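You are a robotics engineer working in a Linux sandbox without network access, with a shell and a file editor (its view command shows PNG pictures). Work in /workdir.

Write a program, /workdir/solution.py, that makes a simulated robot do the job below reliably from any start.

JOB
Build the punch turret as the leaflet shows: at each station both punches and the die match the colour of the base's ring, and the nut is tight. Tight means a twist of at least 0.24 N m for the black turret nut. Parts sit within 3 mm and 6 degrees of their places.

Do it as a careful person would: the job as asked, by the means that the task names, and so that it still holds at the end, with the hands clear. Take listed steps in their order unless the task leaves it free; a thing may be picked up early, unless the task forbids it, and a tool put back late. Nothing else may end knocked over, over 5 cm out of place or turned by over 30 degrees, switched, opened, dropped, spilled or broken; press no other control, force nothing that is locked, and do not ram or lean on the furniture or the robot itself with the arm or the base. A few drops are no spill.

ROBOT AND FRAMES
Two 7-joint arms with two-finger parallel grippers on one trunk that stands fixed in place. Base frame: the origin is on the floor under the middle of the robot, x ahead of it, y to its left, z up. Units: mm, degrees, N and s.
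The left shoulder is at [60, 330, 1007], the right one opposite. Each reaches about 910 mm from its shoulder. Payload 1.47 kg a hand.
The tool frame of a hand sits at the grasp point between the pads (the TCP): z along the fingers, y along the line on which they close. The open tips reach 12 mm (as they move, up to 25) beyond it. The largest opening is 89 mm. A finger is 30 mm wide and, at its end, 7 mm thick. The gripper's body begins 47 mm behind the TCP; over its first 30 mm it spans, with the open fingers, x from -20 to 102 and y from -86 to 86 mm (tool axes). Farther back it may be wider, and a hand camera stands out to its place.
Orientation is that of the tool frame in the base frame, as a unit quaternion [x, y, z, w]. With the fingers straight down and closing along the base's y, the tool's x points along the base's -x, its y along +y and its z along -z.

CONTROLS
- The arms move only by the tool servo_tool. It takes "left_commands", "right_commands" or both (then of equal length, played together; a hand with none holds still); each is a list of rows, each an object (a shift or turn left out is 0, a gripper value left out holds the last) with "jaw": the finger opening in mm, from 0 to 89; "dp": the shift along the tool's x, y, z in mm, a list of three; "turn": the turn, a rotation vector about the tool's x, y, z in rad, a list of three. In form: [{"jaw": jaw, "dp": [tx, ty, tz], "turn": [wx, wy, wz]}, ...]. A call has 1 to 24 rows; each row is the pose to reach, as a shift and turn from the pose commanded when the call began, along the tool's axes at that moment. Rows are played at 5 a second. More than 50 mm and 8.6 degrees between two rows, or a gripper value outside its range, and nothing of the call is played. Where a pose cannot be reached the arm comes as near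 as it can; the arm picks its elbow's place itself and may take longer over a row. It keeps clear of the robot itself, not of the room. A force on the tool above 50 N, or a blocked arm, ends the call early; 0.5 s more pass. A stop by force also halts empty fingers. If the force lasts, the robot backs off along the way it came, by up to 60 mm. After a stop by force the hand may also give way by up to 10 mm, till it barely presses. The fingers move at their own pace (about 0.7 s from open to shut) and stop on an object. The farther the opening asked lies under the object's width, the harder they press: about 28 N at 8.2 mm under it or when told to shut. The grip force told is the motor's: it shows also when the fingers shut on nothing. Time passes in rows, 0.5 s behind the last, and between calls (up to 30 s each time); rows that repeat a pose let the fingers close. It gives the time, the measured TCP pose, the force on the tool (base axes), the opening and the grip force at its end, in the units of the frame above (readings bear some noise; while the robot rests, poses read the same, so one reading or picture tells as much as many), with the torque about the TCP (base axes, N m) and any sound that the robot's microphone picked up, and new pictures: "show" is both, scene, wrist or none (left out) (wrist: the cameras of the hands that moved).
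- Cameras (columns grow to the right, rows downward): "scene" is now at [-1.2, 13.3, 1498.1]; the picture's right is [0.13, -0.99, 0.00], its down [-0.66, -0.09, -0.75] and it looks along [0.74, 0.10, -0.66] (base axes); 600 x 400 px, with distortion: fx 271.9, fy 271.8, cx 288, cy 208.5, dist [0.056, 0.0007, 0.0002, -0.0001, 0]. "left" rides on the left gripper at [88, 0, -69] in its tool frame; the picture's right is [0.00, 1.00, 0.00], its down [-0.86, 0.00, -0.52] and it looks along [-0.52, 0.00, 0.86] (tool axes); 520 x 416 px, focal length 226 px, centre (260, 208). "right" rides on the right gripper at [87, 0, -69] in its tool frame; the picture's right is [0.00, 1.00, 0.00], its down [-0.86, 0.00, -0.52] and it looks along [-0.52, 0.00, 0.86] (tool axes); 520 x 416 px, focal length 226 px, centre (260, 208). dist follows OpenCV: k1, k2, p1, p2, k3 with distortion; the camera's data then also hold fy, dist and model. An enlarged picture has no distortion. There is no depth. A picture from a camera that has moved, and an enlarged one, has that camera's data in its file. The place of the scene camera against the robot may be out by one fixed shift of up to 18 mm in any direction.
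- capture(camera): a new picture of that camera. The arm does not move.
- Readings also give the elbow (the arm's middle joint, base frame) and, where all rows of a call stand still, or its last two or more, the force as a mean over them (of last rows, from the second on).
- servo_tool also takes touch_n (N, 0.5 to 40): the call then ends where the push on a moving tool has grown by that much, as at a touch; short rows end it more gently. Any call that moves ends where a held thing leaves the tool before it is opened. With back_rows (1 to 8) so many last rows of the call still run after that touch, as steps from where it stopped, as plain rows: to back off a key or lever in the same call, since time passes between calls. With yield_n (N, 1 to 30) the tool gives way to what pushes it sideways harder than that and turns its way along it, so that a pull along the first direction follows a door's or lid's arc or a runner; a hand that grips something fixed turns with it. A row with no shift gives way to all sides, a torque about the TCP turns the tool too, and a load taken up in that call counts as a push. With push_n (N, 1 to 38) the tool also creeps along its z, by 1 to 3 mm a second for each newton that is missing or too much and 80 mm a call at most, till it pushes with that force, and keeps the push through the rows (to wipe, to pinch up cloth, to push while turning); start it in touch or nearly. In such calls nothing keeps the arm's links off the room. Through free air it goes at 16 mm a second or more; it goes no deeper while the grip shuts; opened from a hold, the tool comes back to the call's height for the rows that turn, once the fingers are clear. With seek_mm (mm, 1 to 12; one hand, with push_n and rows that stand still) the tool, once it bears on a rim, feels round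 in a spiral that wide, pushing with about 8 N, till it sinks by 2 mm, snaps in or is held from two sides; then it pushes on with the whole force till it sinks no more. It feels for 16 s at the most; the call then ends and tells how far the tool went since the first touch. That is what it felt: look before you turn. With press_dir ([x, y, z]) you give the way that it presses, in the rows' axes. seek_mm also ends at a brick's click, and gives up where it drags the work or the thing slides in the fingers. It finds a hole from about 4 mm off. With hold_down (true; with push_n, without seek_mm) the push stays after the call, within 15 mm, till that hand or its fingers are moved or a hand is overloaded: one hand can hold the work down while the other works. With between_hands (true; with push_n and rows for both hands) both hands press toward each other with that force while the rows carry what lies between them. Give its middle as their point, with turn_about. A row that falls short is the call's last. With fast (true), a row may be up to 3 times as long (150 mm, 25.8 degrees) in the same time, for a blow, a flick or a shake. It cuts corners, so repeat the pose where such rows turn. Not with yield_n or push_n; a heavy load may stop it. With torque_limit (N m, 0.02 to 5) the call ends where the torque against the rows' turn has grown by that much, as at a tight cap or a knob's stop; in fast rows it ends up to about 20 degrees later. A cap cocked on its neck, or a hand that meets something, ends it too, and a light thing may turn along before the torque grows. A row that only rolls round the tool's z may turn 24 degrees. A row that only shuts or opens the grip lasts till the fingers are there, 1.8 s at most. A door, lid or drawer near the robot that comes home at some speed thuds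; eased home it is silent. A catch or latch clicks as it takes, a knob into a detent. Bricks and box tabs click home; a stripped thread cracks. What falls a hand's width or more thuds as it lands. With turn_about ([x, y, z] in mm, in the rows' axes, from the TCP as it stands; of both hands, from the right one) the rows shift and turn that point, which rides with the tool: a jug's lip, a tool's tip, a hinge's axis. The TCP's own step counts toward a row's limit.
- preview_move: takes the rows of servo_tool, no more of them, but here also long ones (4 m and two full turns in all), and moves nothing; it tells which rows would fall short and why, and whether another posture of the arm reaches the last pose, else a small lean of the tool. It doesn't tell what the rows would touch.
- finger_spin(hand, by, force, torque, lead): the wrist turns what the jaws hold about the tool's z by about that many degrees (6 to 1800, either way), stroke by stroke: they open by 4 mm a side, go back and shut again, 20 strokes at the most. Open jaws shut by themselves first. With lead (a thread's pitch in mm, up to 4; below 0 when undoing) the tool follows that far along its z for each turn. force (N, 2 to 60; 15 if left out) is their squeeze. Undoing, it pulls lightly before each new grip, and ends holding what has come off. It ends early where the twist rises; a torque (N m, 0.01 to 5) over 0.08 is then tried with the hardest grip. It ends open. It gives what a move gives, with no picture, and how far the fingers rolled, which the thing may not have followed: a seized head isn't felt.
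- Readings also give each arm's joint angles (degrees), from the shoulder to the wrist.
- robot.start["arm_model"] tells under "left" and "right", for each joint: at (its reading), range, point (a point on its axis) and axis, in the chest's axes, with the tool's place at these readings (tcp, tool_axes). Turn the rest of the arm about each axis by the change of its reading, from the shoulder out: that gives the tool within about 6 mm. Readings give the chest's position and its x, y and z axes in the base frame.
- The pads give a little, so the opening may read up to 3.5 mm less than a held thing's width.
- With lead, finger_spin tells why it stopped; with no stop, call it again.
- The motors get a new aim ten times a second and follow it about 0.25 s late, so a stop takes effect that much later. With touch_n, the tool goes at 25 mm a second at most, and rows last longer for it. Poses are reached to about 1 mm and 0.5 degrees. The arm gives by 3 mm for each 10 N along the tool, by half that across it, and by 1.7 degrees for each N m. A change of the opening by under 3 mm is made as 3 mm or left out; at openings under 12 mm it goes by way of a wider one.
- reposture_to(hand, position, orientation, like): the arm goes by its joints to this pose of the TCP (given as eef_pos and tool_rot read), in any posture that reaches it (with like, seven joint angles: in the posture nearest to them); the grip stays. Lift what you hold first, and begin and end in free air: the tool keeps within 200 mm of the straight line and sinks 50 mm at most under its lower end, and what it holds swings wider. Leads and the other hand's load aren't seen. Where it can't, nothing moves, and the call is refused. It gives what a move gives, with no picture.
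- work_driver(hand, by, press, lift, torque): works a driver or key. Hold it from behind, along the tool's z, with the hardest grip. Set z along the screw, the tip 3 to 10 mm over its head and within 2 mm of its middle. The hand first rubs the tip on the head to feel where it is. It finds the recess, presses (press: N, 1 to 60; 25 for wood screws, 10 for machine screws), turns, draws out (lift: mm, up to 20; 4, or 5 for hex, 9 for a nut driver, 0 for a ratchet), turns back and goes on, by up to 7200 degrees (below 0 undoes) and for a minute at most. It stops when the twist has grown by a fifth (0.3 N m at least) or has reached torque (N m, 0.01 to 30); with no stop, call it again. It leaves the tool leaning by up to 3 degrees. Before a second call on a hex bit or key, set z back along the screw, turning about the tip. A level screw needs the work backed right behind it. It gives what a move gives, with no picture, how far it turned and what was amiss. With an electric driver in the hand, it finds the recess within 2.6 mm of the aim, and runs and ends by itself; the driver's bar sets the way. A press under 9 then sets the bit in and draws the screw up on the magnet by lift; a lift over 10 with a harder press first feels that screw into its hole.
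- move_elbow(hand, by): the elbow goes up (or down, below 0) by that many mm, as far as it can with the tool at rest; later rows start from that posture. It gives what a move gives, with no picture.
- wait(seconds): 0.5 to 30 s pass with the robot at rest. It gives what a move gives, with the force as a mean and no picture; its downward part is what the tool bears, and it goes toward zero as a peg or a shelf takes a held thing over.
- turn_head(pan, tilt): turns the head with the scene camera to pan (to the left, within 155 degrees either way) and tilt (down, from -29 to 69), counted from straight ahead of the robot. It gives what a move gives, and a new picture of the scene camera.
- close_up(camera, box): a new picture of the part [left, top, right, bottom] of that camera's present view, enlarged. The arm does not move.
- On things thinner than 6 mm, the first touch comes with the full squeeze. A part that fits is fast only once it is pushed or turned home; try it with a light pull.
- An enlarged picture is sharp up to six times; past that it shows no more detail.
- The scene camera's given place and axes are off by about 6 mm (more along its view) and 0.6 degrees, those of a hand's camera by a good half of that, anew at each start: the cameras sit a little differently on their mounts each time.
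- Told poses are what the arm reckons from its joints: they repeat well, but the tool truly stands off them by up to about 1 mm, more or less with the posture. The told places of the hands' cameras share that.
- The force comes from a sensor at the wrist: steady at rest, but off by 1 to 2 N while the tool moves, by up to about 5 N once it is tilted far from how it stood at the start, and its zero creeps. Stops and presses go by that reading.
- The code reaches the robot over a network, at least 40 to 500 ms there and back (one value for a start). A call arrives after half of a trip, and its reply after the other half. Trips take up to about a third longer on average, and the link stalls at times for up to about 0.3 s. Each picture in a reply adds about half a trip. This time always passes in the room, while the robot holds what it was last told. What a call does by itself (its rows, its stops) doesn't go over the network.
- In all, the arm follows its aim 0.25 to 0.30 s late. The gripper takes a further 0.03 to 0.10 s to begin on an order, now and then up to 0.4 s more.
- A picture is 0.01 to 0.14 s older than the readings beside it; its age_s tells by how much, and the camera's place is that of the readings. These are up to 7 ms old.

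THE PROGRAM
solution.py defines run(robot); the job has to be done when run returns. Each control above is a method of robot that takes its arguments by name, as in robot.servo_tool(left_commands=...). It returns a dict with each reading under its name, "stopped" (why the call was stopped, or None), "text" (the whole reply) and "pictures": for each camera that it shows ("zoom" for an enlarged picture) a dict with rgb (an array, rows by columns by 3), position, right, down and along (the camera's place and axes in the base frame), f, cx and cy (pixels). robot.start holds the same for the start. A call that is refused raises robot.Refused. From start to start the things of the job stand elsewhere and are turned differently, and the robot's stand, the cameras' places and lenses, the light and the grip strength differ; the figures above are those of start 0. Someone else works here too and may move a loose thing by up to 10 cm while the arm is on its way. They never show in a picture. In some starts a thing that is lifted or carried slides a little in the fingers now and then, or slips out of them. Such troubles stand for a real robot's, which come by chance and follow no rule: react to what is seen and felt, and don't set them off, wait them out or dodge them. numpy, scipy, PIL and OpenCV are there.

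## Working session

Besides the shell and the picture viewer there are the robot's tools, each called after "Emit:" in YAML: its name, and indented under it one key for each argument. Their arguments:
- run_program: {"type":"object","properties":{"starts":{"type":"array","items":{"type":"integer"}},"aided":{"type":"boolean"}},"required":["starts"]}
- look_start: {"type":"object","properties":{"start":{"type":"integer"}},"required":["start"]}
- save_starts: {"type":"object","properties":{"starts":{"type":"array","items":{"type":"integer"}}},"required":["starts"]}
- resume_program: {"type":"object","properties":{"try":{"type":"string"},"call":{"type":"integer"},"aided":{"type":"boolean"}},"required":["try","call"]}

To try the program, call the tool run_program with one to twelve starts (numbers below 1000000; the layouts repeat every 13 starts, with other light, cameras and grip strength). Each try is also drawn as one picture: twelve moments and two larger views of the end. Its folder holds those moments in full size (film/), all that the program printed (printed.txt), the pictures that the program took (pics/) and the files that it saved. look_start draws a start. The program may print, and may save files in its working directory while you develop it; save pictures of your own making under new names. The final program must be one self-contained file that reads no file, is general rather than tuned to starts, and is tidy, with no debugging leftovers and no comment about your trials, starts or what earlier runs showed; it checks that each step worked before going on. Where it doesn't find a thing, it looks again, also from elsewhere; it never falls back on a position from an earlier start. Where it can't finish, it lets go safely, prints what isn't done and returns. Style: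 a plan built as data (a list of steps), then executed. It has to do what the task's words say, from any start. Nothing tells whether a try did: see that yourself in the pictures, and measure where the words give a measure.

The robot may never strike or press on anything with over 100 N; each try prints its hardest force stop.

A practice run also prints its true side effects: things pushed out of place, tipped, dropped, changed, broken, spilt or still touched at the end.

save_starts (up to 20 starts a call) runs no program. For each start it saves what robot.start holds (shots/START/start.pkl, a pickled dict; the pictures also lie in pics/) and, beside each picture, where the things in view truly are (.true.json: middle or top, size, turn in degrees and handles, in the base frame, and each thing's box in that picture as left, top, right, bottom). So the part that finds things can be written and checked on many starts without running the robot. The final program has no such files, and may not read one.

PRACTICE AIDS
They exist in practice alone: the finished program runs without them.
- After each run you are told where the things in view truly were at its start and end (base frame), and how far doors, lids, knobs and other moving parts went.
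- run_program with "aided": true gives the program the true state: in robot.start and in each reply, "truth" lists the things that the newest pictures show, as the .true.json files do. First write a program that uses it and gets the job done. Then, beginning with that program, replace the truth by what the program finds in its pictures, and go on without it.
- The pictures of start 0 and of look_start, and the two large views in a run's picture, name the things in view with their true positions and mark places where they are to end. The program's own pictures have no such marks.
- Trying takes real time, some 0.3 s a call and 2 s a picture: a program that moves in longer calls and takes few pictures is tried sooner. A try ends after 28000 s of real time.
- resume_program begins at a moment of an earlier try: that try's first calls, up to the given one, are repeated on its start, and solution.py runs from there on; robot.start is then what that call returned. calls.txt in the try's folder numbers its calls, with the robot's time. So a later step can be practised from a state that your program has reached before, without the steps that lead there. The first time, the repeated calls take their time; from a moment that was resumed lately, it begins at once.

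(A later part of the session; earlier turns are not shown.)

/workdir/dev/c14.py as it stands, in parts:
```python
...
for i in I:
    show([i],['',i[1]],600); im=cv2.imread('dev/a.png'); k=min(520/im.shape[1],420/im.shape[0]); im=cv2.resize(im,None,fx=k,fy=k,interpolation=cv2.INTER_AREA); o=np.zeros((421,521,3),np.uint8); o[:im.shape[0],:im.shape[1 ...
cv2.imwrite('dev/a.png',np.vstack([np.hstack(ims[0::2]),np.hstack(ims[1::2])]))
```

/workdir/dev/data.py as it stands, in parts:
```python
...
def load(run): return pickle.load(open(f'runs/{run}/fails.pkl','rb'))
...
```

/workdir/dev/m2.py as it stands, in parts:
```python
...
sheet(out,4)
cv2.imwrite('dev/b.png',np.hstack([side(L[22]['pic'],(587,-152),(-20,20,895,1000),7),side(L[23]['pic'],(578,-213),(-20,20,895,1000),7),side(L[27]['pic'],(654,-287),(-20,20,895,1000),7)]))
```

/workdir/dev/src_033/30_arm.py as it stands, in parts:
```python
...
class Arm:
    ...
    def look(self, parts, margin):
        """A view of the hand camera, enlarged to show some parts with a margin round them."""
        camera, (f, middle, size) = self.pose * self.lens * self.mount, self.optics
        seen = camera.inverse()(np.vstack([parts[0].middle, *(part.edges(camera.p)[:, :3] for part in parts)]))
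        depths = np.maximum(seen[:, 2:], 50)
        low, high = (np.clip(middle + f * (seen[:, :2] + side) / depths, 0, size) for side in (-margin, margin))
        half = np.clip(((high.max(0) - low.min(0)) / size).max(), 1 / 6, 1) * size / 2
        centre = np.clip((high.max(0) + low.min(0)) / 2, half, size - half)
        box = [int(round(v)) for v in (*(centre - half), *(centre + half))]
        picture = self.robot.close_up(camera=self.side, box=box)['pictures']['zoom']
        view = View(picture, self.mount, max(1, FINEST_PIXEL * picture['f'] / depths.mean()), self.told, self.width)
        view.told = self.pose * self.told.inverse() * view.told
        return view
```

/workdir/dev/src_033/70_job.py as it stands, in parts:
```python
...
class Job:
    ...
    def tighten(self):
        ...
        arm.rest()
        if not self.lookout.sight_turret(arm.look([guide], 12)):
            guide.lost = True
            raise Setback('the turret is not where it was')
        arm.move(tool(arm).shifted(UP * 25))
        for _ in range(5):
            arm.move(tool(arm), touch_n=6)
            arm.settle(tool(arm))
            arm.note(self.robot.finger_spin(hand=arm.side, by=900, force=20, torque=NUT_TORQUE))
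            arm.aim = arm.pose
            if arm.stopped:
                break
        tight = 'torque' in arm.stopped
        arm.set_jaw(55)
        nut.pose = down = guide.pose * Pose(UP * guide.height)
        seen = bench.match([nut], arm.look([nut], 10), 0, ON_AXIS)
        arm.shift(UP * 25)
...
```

View /workdir/runs/034_start1007/film.png

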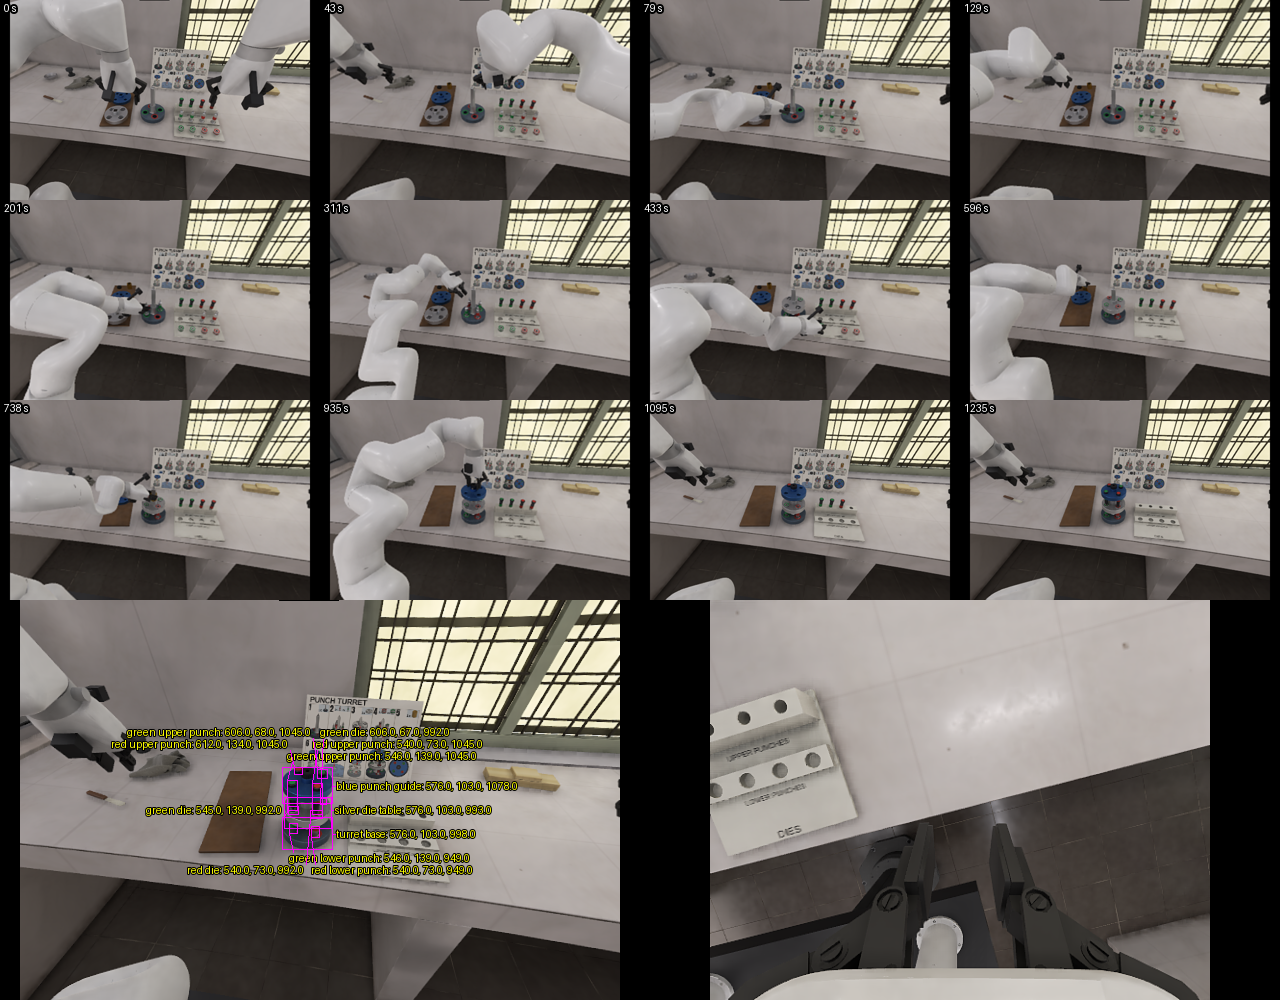

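```bash
cd /workdir; cat > dev/final_sheet.py <<'E'
import glob,sys,cv2,numpy as np,os,re
runs=sorted(glob.glob(f'runs/{sys.argv[1]}_start*'))
A=[];B=[]
for r in runs:
    P=sorted(glob.glob(r+'/pics/*_zoom.png'),key=lambda f:int(os.path.basename(f).split('_')[0]))
    calls=[l.split() for l in open(r+'/calls.txt')]
    last=max(int(c[0]) for c in calls if c[-1]=='finger_spin')
    im=cv2.imread(P[-1]); h,w=im.shape[:2]; im=im[:, max(0,w//2-int(h*.42)):w//2+int(h*.42)]; im=cv2.resize(im,(320,380),interpolation=cv2.INTER_AREA)
    cv2.putText(im,r.split('start')[1],(4,18),0,.6,(0,255,255),2); A.append(im)
    nxt=min(int(c[0]) for c in calls if int(c[0])>last and c[-1]=='close_up')
    f=min(P,key=lambda f:abs(int(os.path.basename(f).split('_')[0])-nxt))
    im=cv2.resize(cv2.imread(f),(320,256),interpolation=cv2.INTER_AREA); cv2.putText(im,r.split('start')[1]+' '+os.path.basename(f)[:3]+f'/{nxt}',(4,18),0,.6,(0,255,255),2); B.append(im)
def sheet(I,c):
    while len(I)%c: I.append(np.zeros_like(I[0]))
    return np.vstack([np.hstack(I[i:i+c]) for i in range(0,len(I),c)])
cv2.imwrite('dev/a.png',sheet(A,6)); cv2.imwrite('dev/b.png',sheet(B,4))
E
python3 dev/final_sheet.py 034; cat runs/034_start1007/pics/005_zoom.json | head -c 600; echo; cat runs/034_start1007/printed.txt; grep -h finger_spin runs/032_start5[5-7]/log.txt | cut -c1-420
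```

```text
{"position": [-0.7, 14.5, 1499.2], "right": [0.1423, -0.9898, 0.0], "down": [-0.6493, -0.0933, -0.7548], "along": [0.7471, 0.1074, -0.656], "f": 881.5, "cx": 427.0, "cy": 243.4, "age_s": 0.052}
Setback: the spacer is not where it was
Setback: the nut slipped out of the left hand
The turret is built.
   #591 finger_spin [ 577.6   96.7 1126. ] F [-0.1, 0.0, 0.1] w 50.7  fingers rolled: 900.0 | strokes: 7
   #598 finger_spin [ 577.9   96.4 1126.4] F [0.0, 0.3, 0.1] w 50.7  fingers rolled: 900.0 | strokes: 7
   #600 finger_spin [ 576.7   96.6 1127.5] F [0.0, 0.3, 0.3] w 50.7 the twist at the wrist rose to the torque asked for fingers rolled: 380.0 | strokes: 5 | stopped: the twist at the wrist rose to the torque asked for
   #577 finger_spin [ 574.6   96.5 1126.3] F [0.9, -0.1, 0.0] w 53.7  fingers rolled: 900.0 | strokes: 7
   #580 finger_spin [ 574.5   96.8 1124.6] F [0.6, -0.4, 0.1] w 53.7  fingers rolled: 900.0 | strokes: 7
   #587 finger_spin [ 574.7   96.9 1126.8] F [1.2, -0.1, 0.2] w 52.8 the twist at the wrist rose to the torque asked for fingers rolled: 373.0 | strokes: 5 | stopped: the twist at the wrist rose to the torque asked for
   #700 finger_spin [ 582.7   95.5 1122.7] F [-0.5, 0.1, -1.7] w 52.8  fingers rolled: 900.0 | strokes: 7
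   #707 finger_spin [ 582.4   95.3 1123.1] F [-0.7, 0.5, -1.5] w 50.8  fingers rolled: 900.0 | strokes: 7
   #713 finger_spin [ 582.2   95.3 1125.4] F [-0.6, 0.3, -1.6] w 50.4 the twist at the wrist rose to the torque asked for fingers rolled: 379.0 | strokes: 5 | stopped: the twist at the wrist rose to the torque asked for
```

View /workdir/dev/a.png

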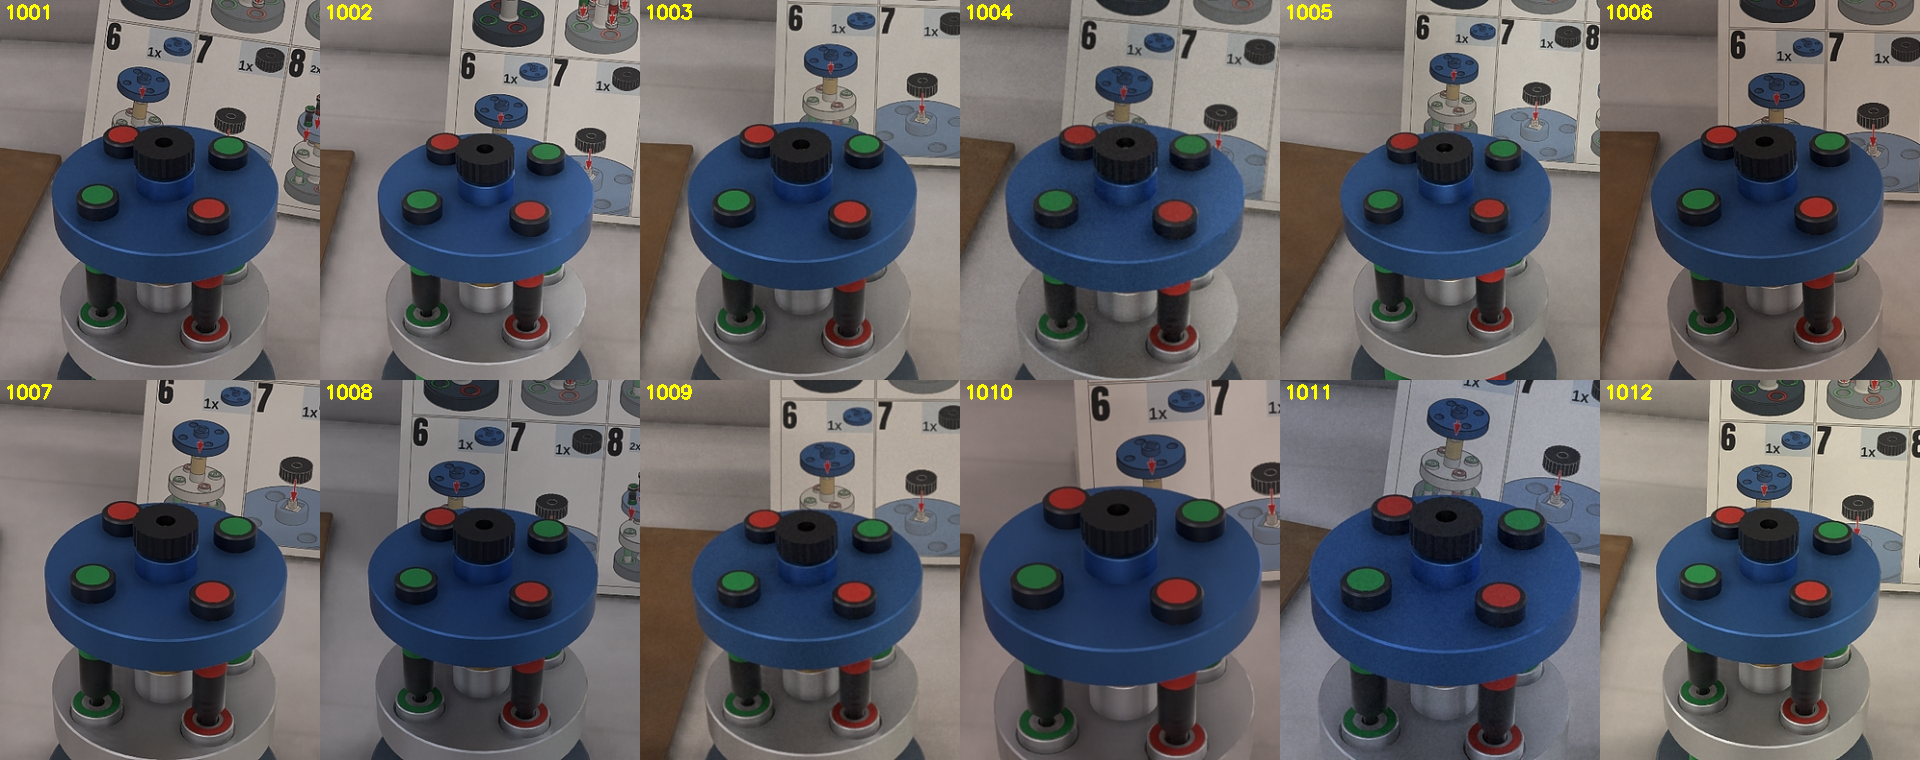

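View /workdir/dev/b.png

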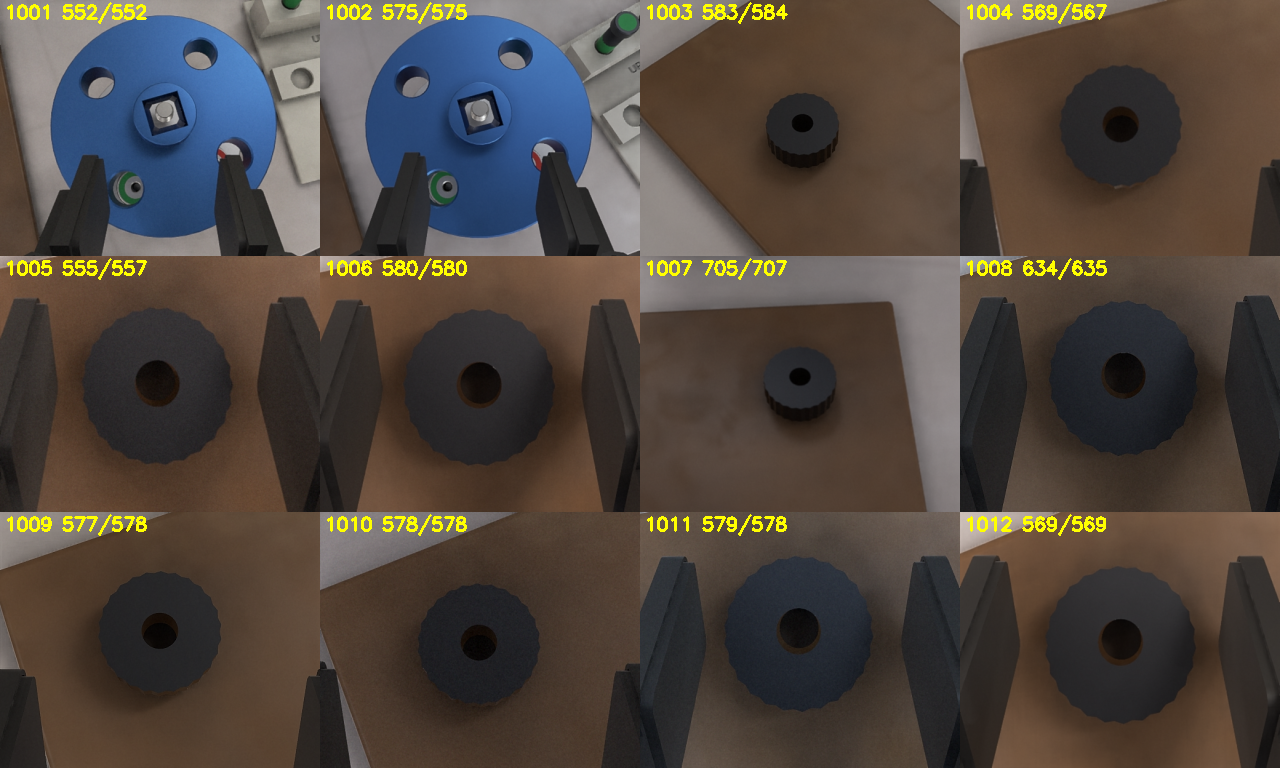

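```bash
cd /workdir; cat > dev/final_sheet2.py <<'E'
import glob,sys,cv2,numpy as np,os,json
runs=sorted(glob.glob(f'runs/{sys.argv[1]}_start*'))
A=[];B=[]
num=lambda f:int(os.path.basename(f).split('_')[0])
for r in runs:
    P=sorted(glob.glob(r+'/pics/*_zoom.png'),key=num)
    calls=[l.split() for l in open(r+'/calls.txt')]
    C=[int(c[0]) for c in calls if c[-1]=='close_up']; assert len(C)==len(P),(len(C),len(P))
    last=max(int(c[0]) for c in calls if c[-1]=='finger_spin')
    f=P[next(i for i,c in enumerate(C) if c>last)]
    im=cv2.resize(cv2.imread(f),(320,256),interpolation=cv2.INTER_AREA); cv2.putText(im,r.split('start')[1],(4,18),0,.6,(0,255,255),2); B.append(im)
    # last hand view of the base before the first look at the board's die table
    J=[json.load(open(p[:-3]+'json')) for p in P]
    def aim(j,z):
        d=np.array(j['along'])+np.array(j['right'])*(260-j['cx'])/j['f']+np.array(j['down'])*(208-j['cy'])/j['f']; p=np.array(j['position']); return p+d*(z-p[2])/d[2]
    hand=[i for i,j in enumerate(J) if j['position'][0]>200]
    rack=next(i for i in hand if aim(J[i],940)[1]<-30 and i>15)
    board=next(i for i in hand if i>rack and aim(J[i],920)[1]>260)
    i=max(k for k in hand if k<board)
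    im=cv2.resize(cv2.imread(P[i]),(400,320),interpolation=cv2.INTER_AREA); cv2.putText(im,r.split('start')[1],(4,18),0,.6,(0,255,255),2); A.append(im)
def sheet(I,c):
    while len(I)%c: I.append(np.zeros_like(I[0]))
    return np.vstack([np.hstack(I[i:i+c]) for i in range(0,len(I),c)])
cv2.imwrite('dev/a.png',sheet(A,4)); cv2.imwrite('dev/b.png',sheet(B,4))
E
python3 dev/final_sheet2.py 034
```

```text
(no output)
```

View /workdir/dev/a.png

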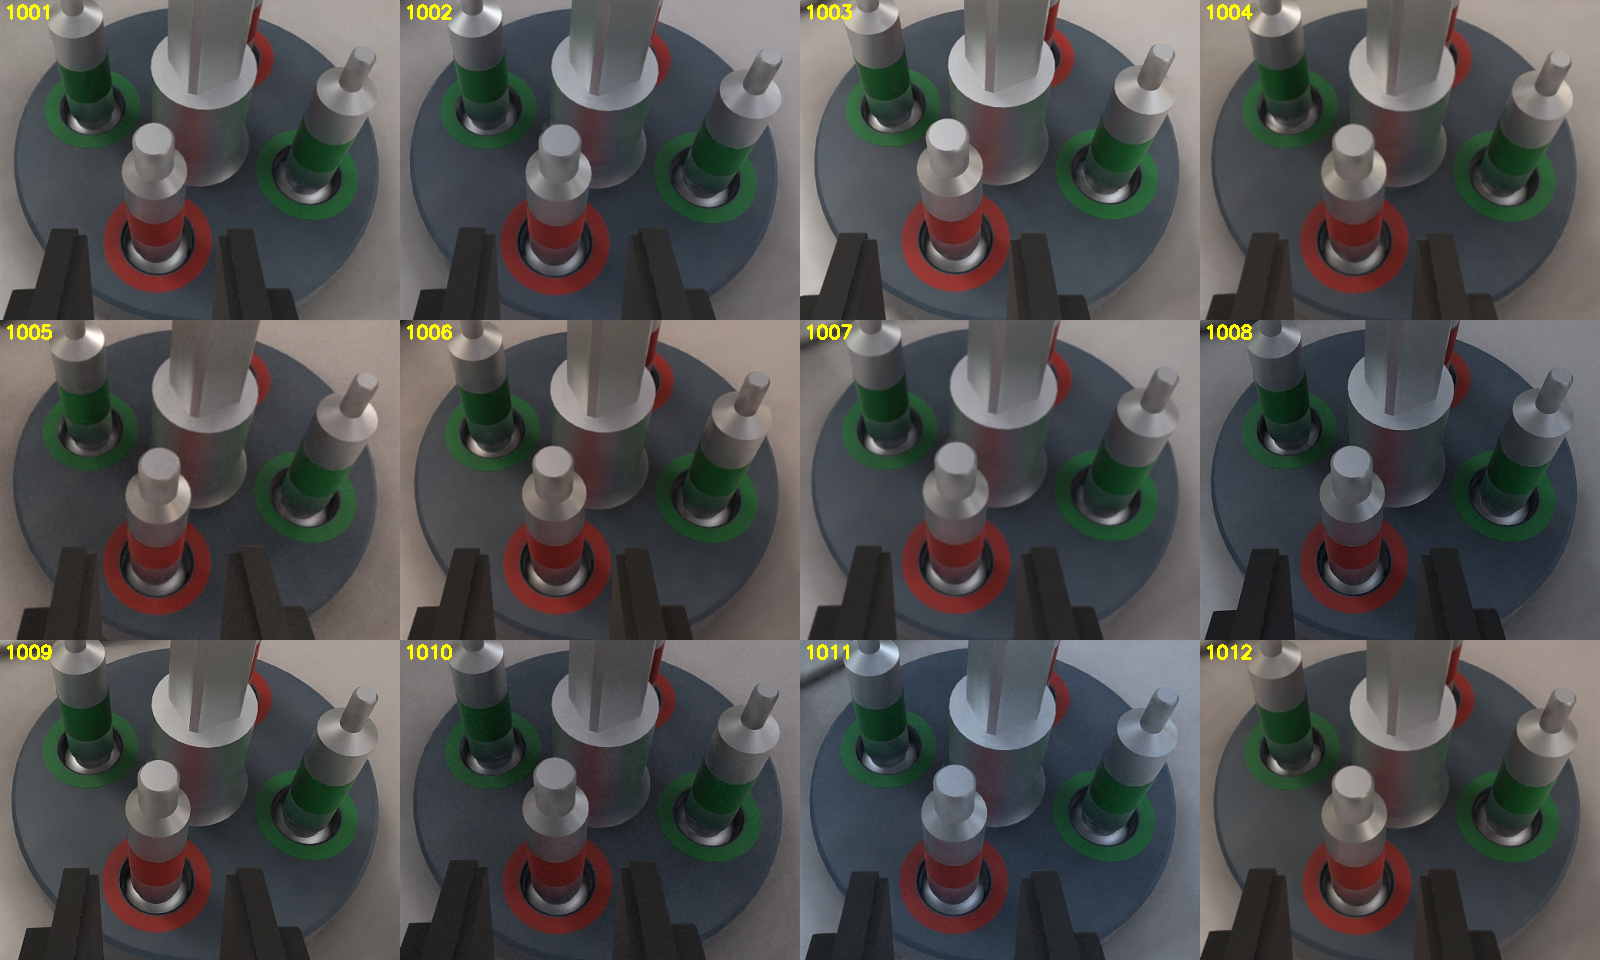

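View /workdir/dev/b.png

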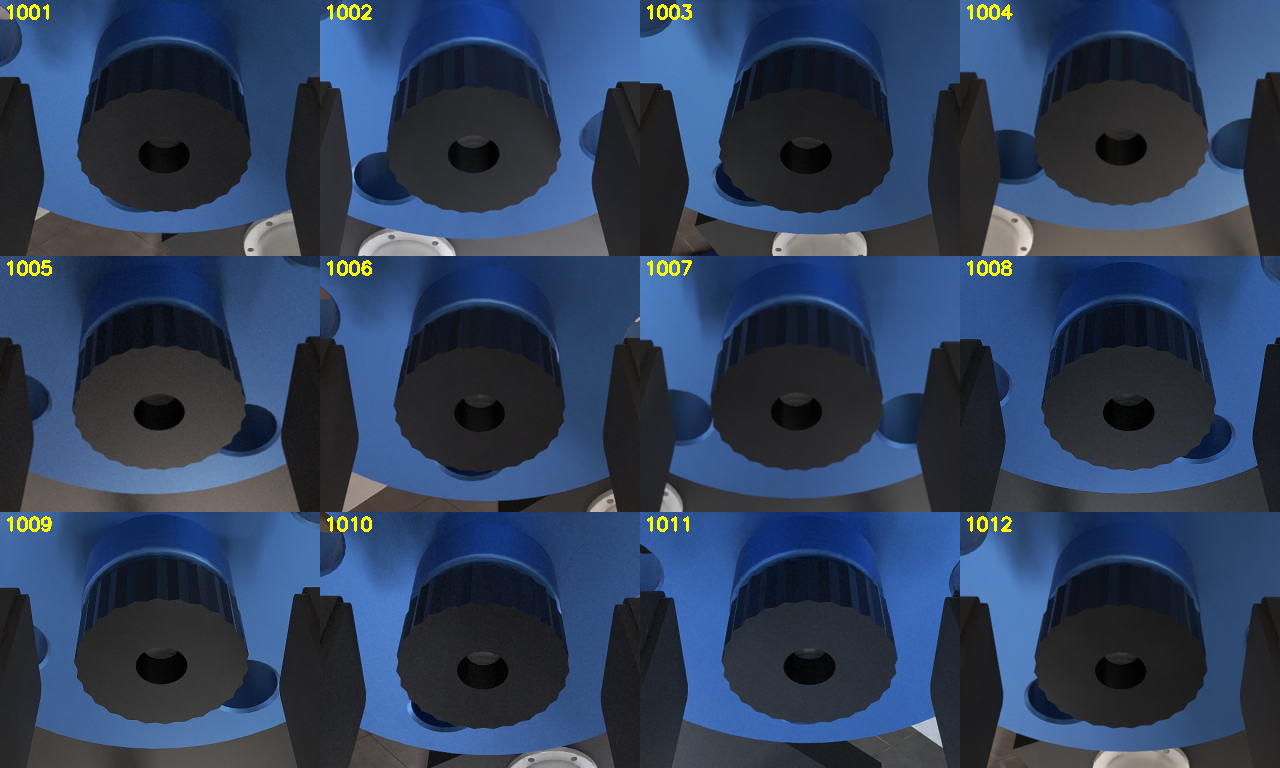

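```bash
cd /workdir; cmp solution.py runs/034_start1012/solution.py && echo same; cp solution.py dev/final_034.py; grep -h "finger_spin" runs/0*/log.txt | grep -o "stopped: .*" | sort | uniq -c; grep -h "finger_spin" runs/03*/log.txt | grep "stopped" | grep -o "rolled: [0-9.]*" | awk '{print int($2/20)*20}' | sort -n | uniq -c
```

```text
same
      5 stopped: the grip shut on nothing
      1 stopped: the jaws are shut, and hold nothing
     38 stopped: the twist at the wrist rose to the torque asked for
      8 360
      7 380
      9 400
```

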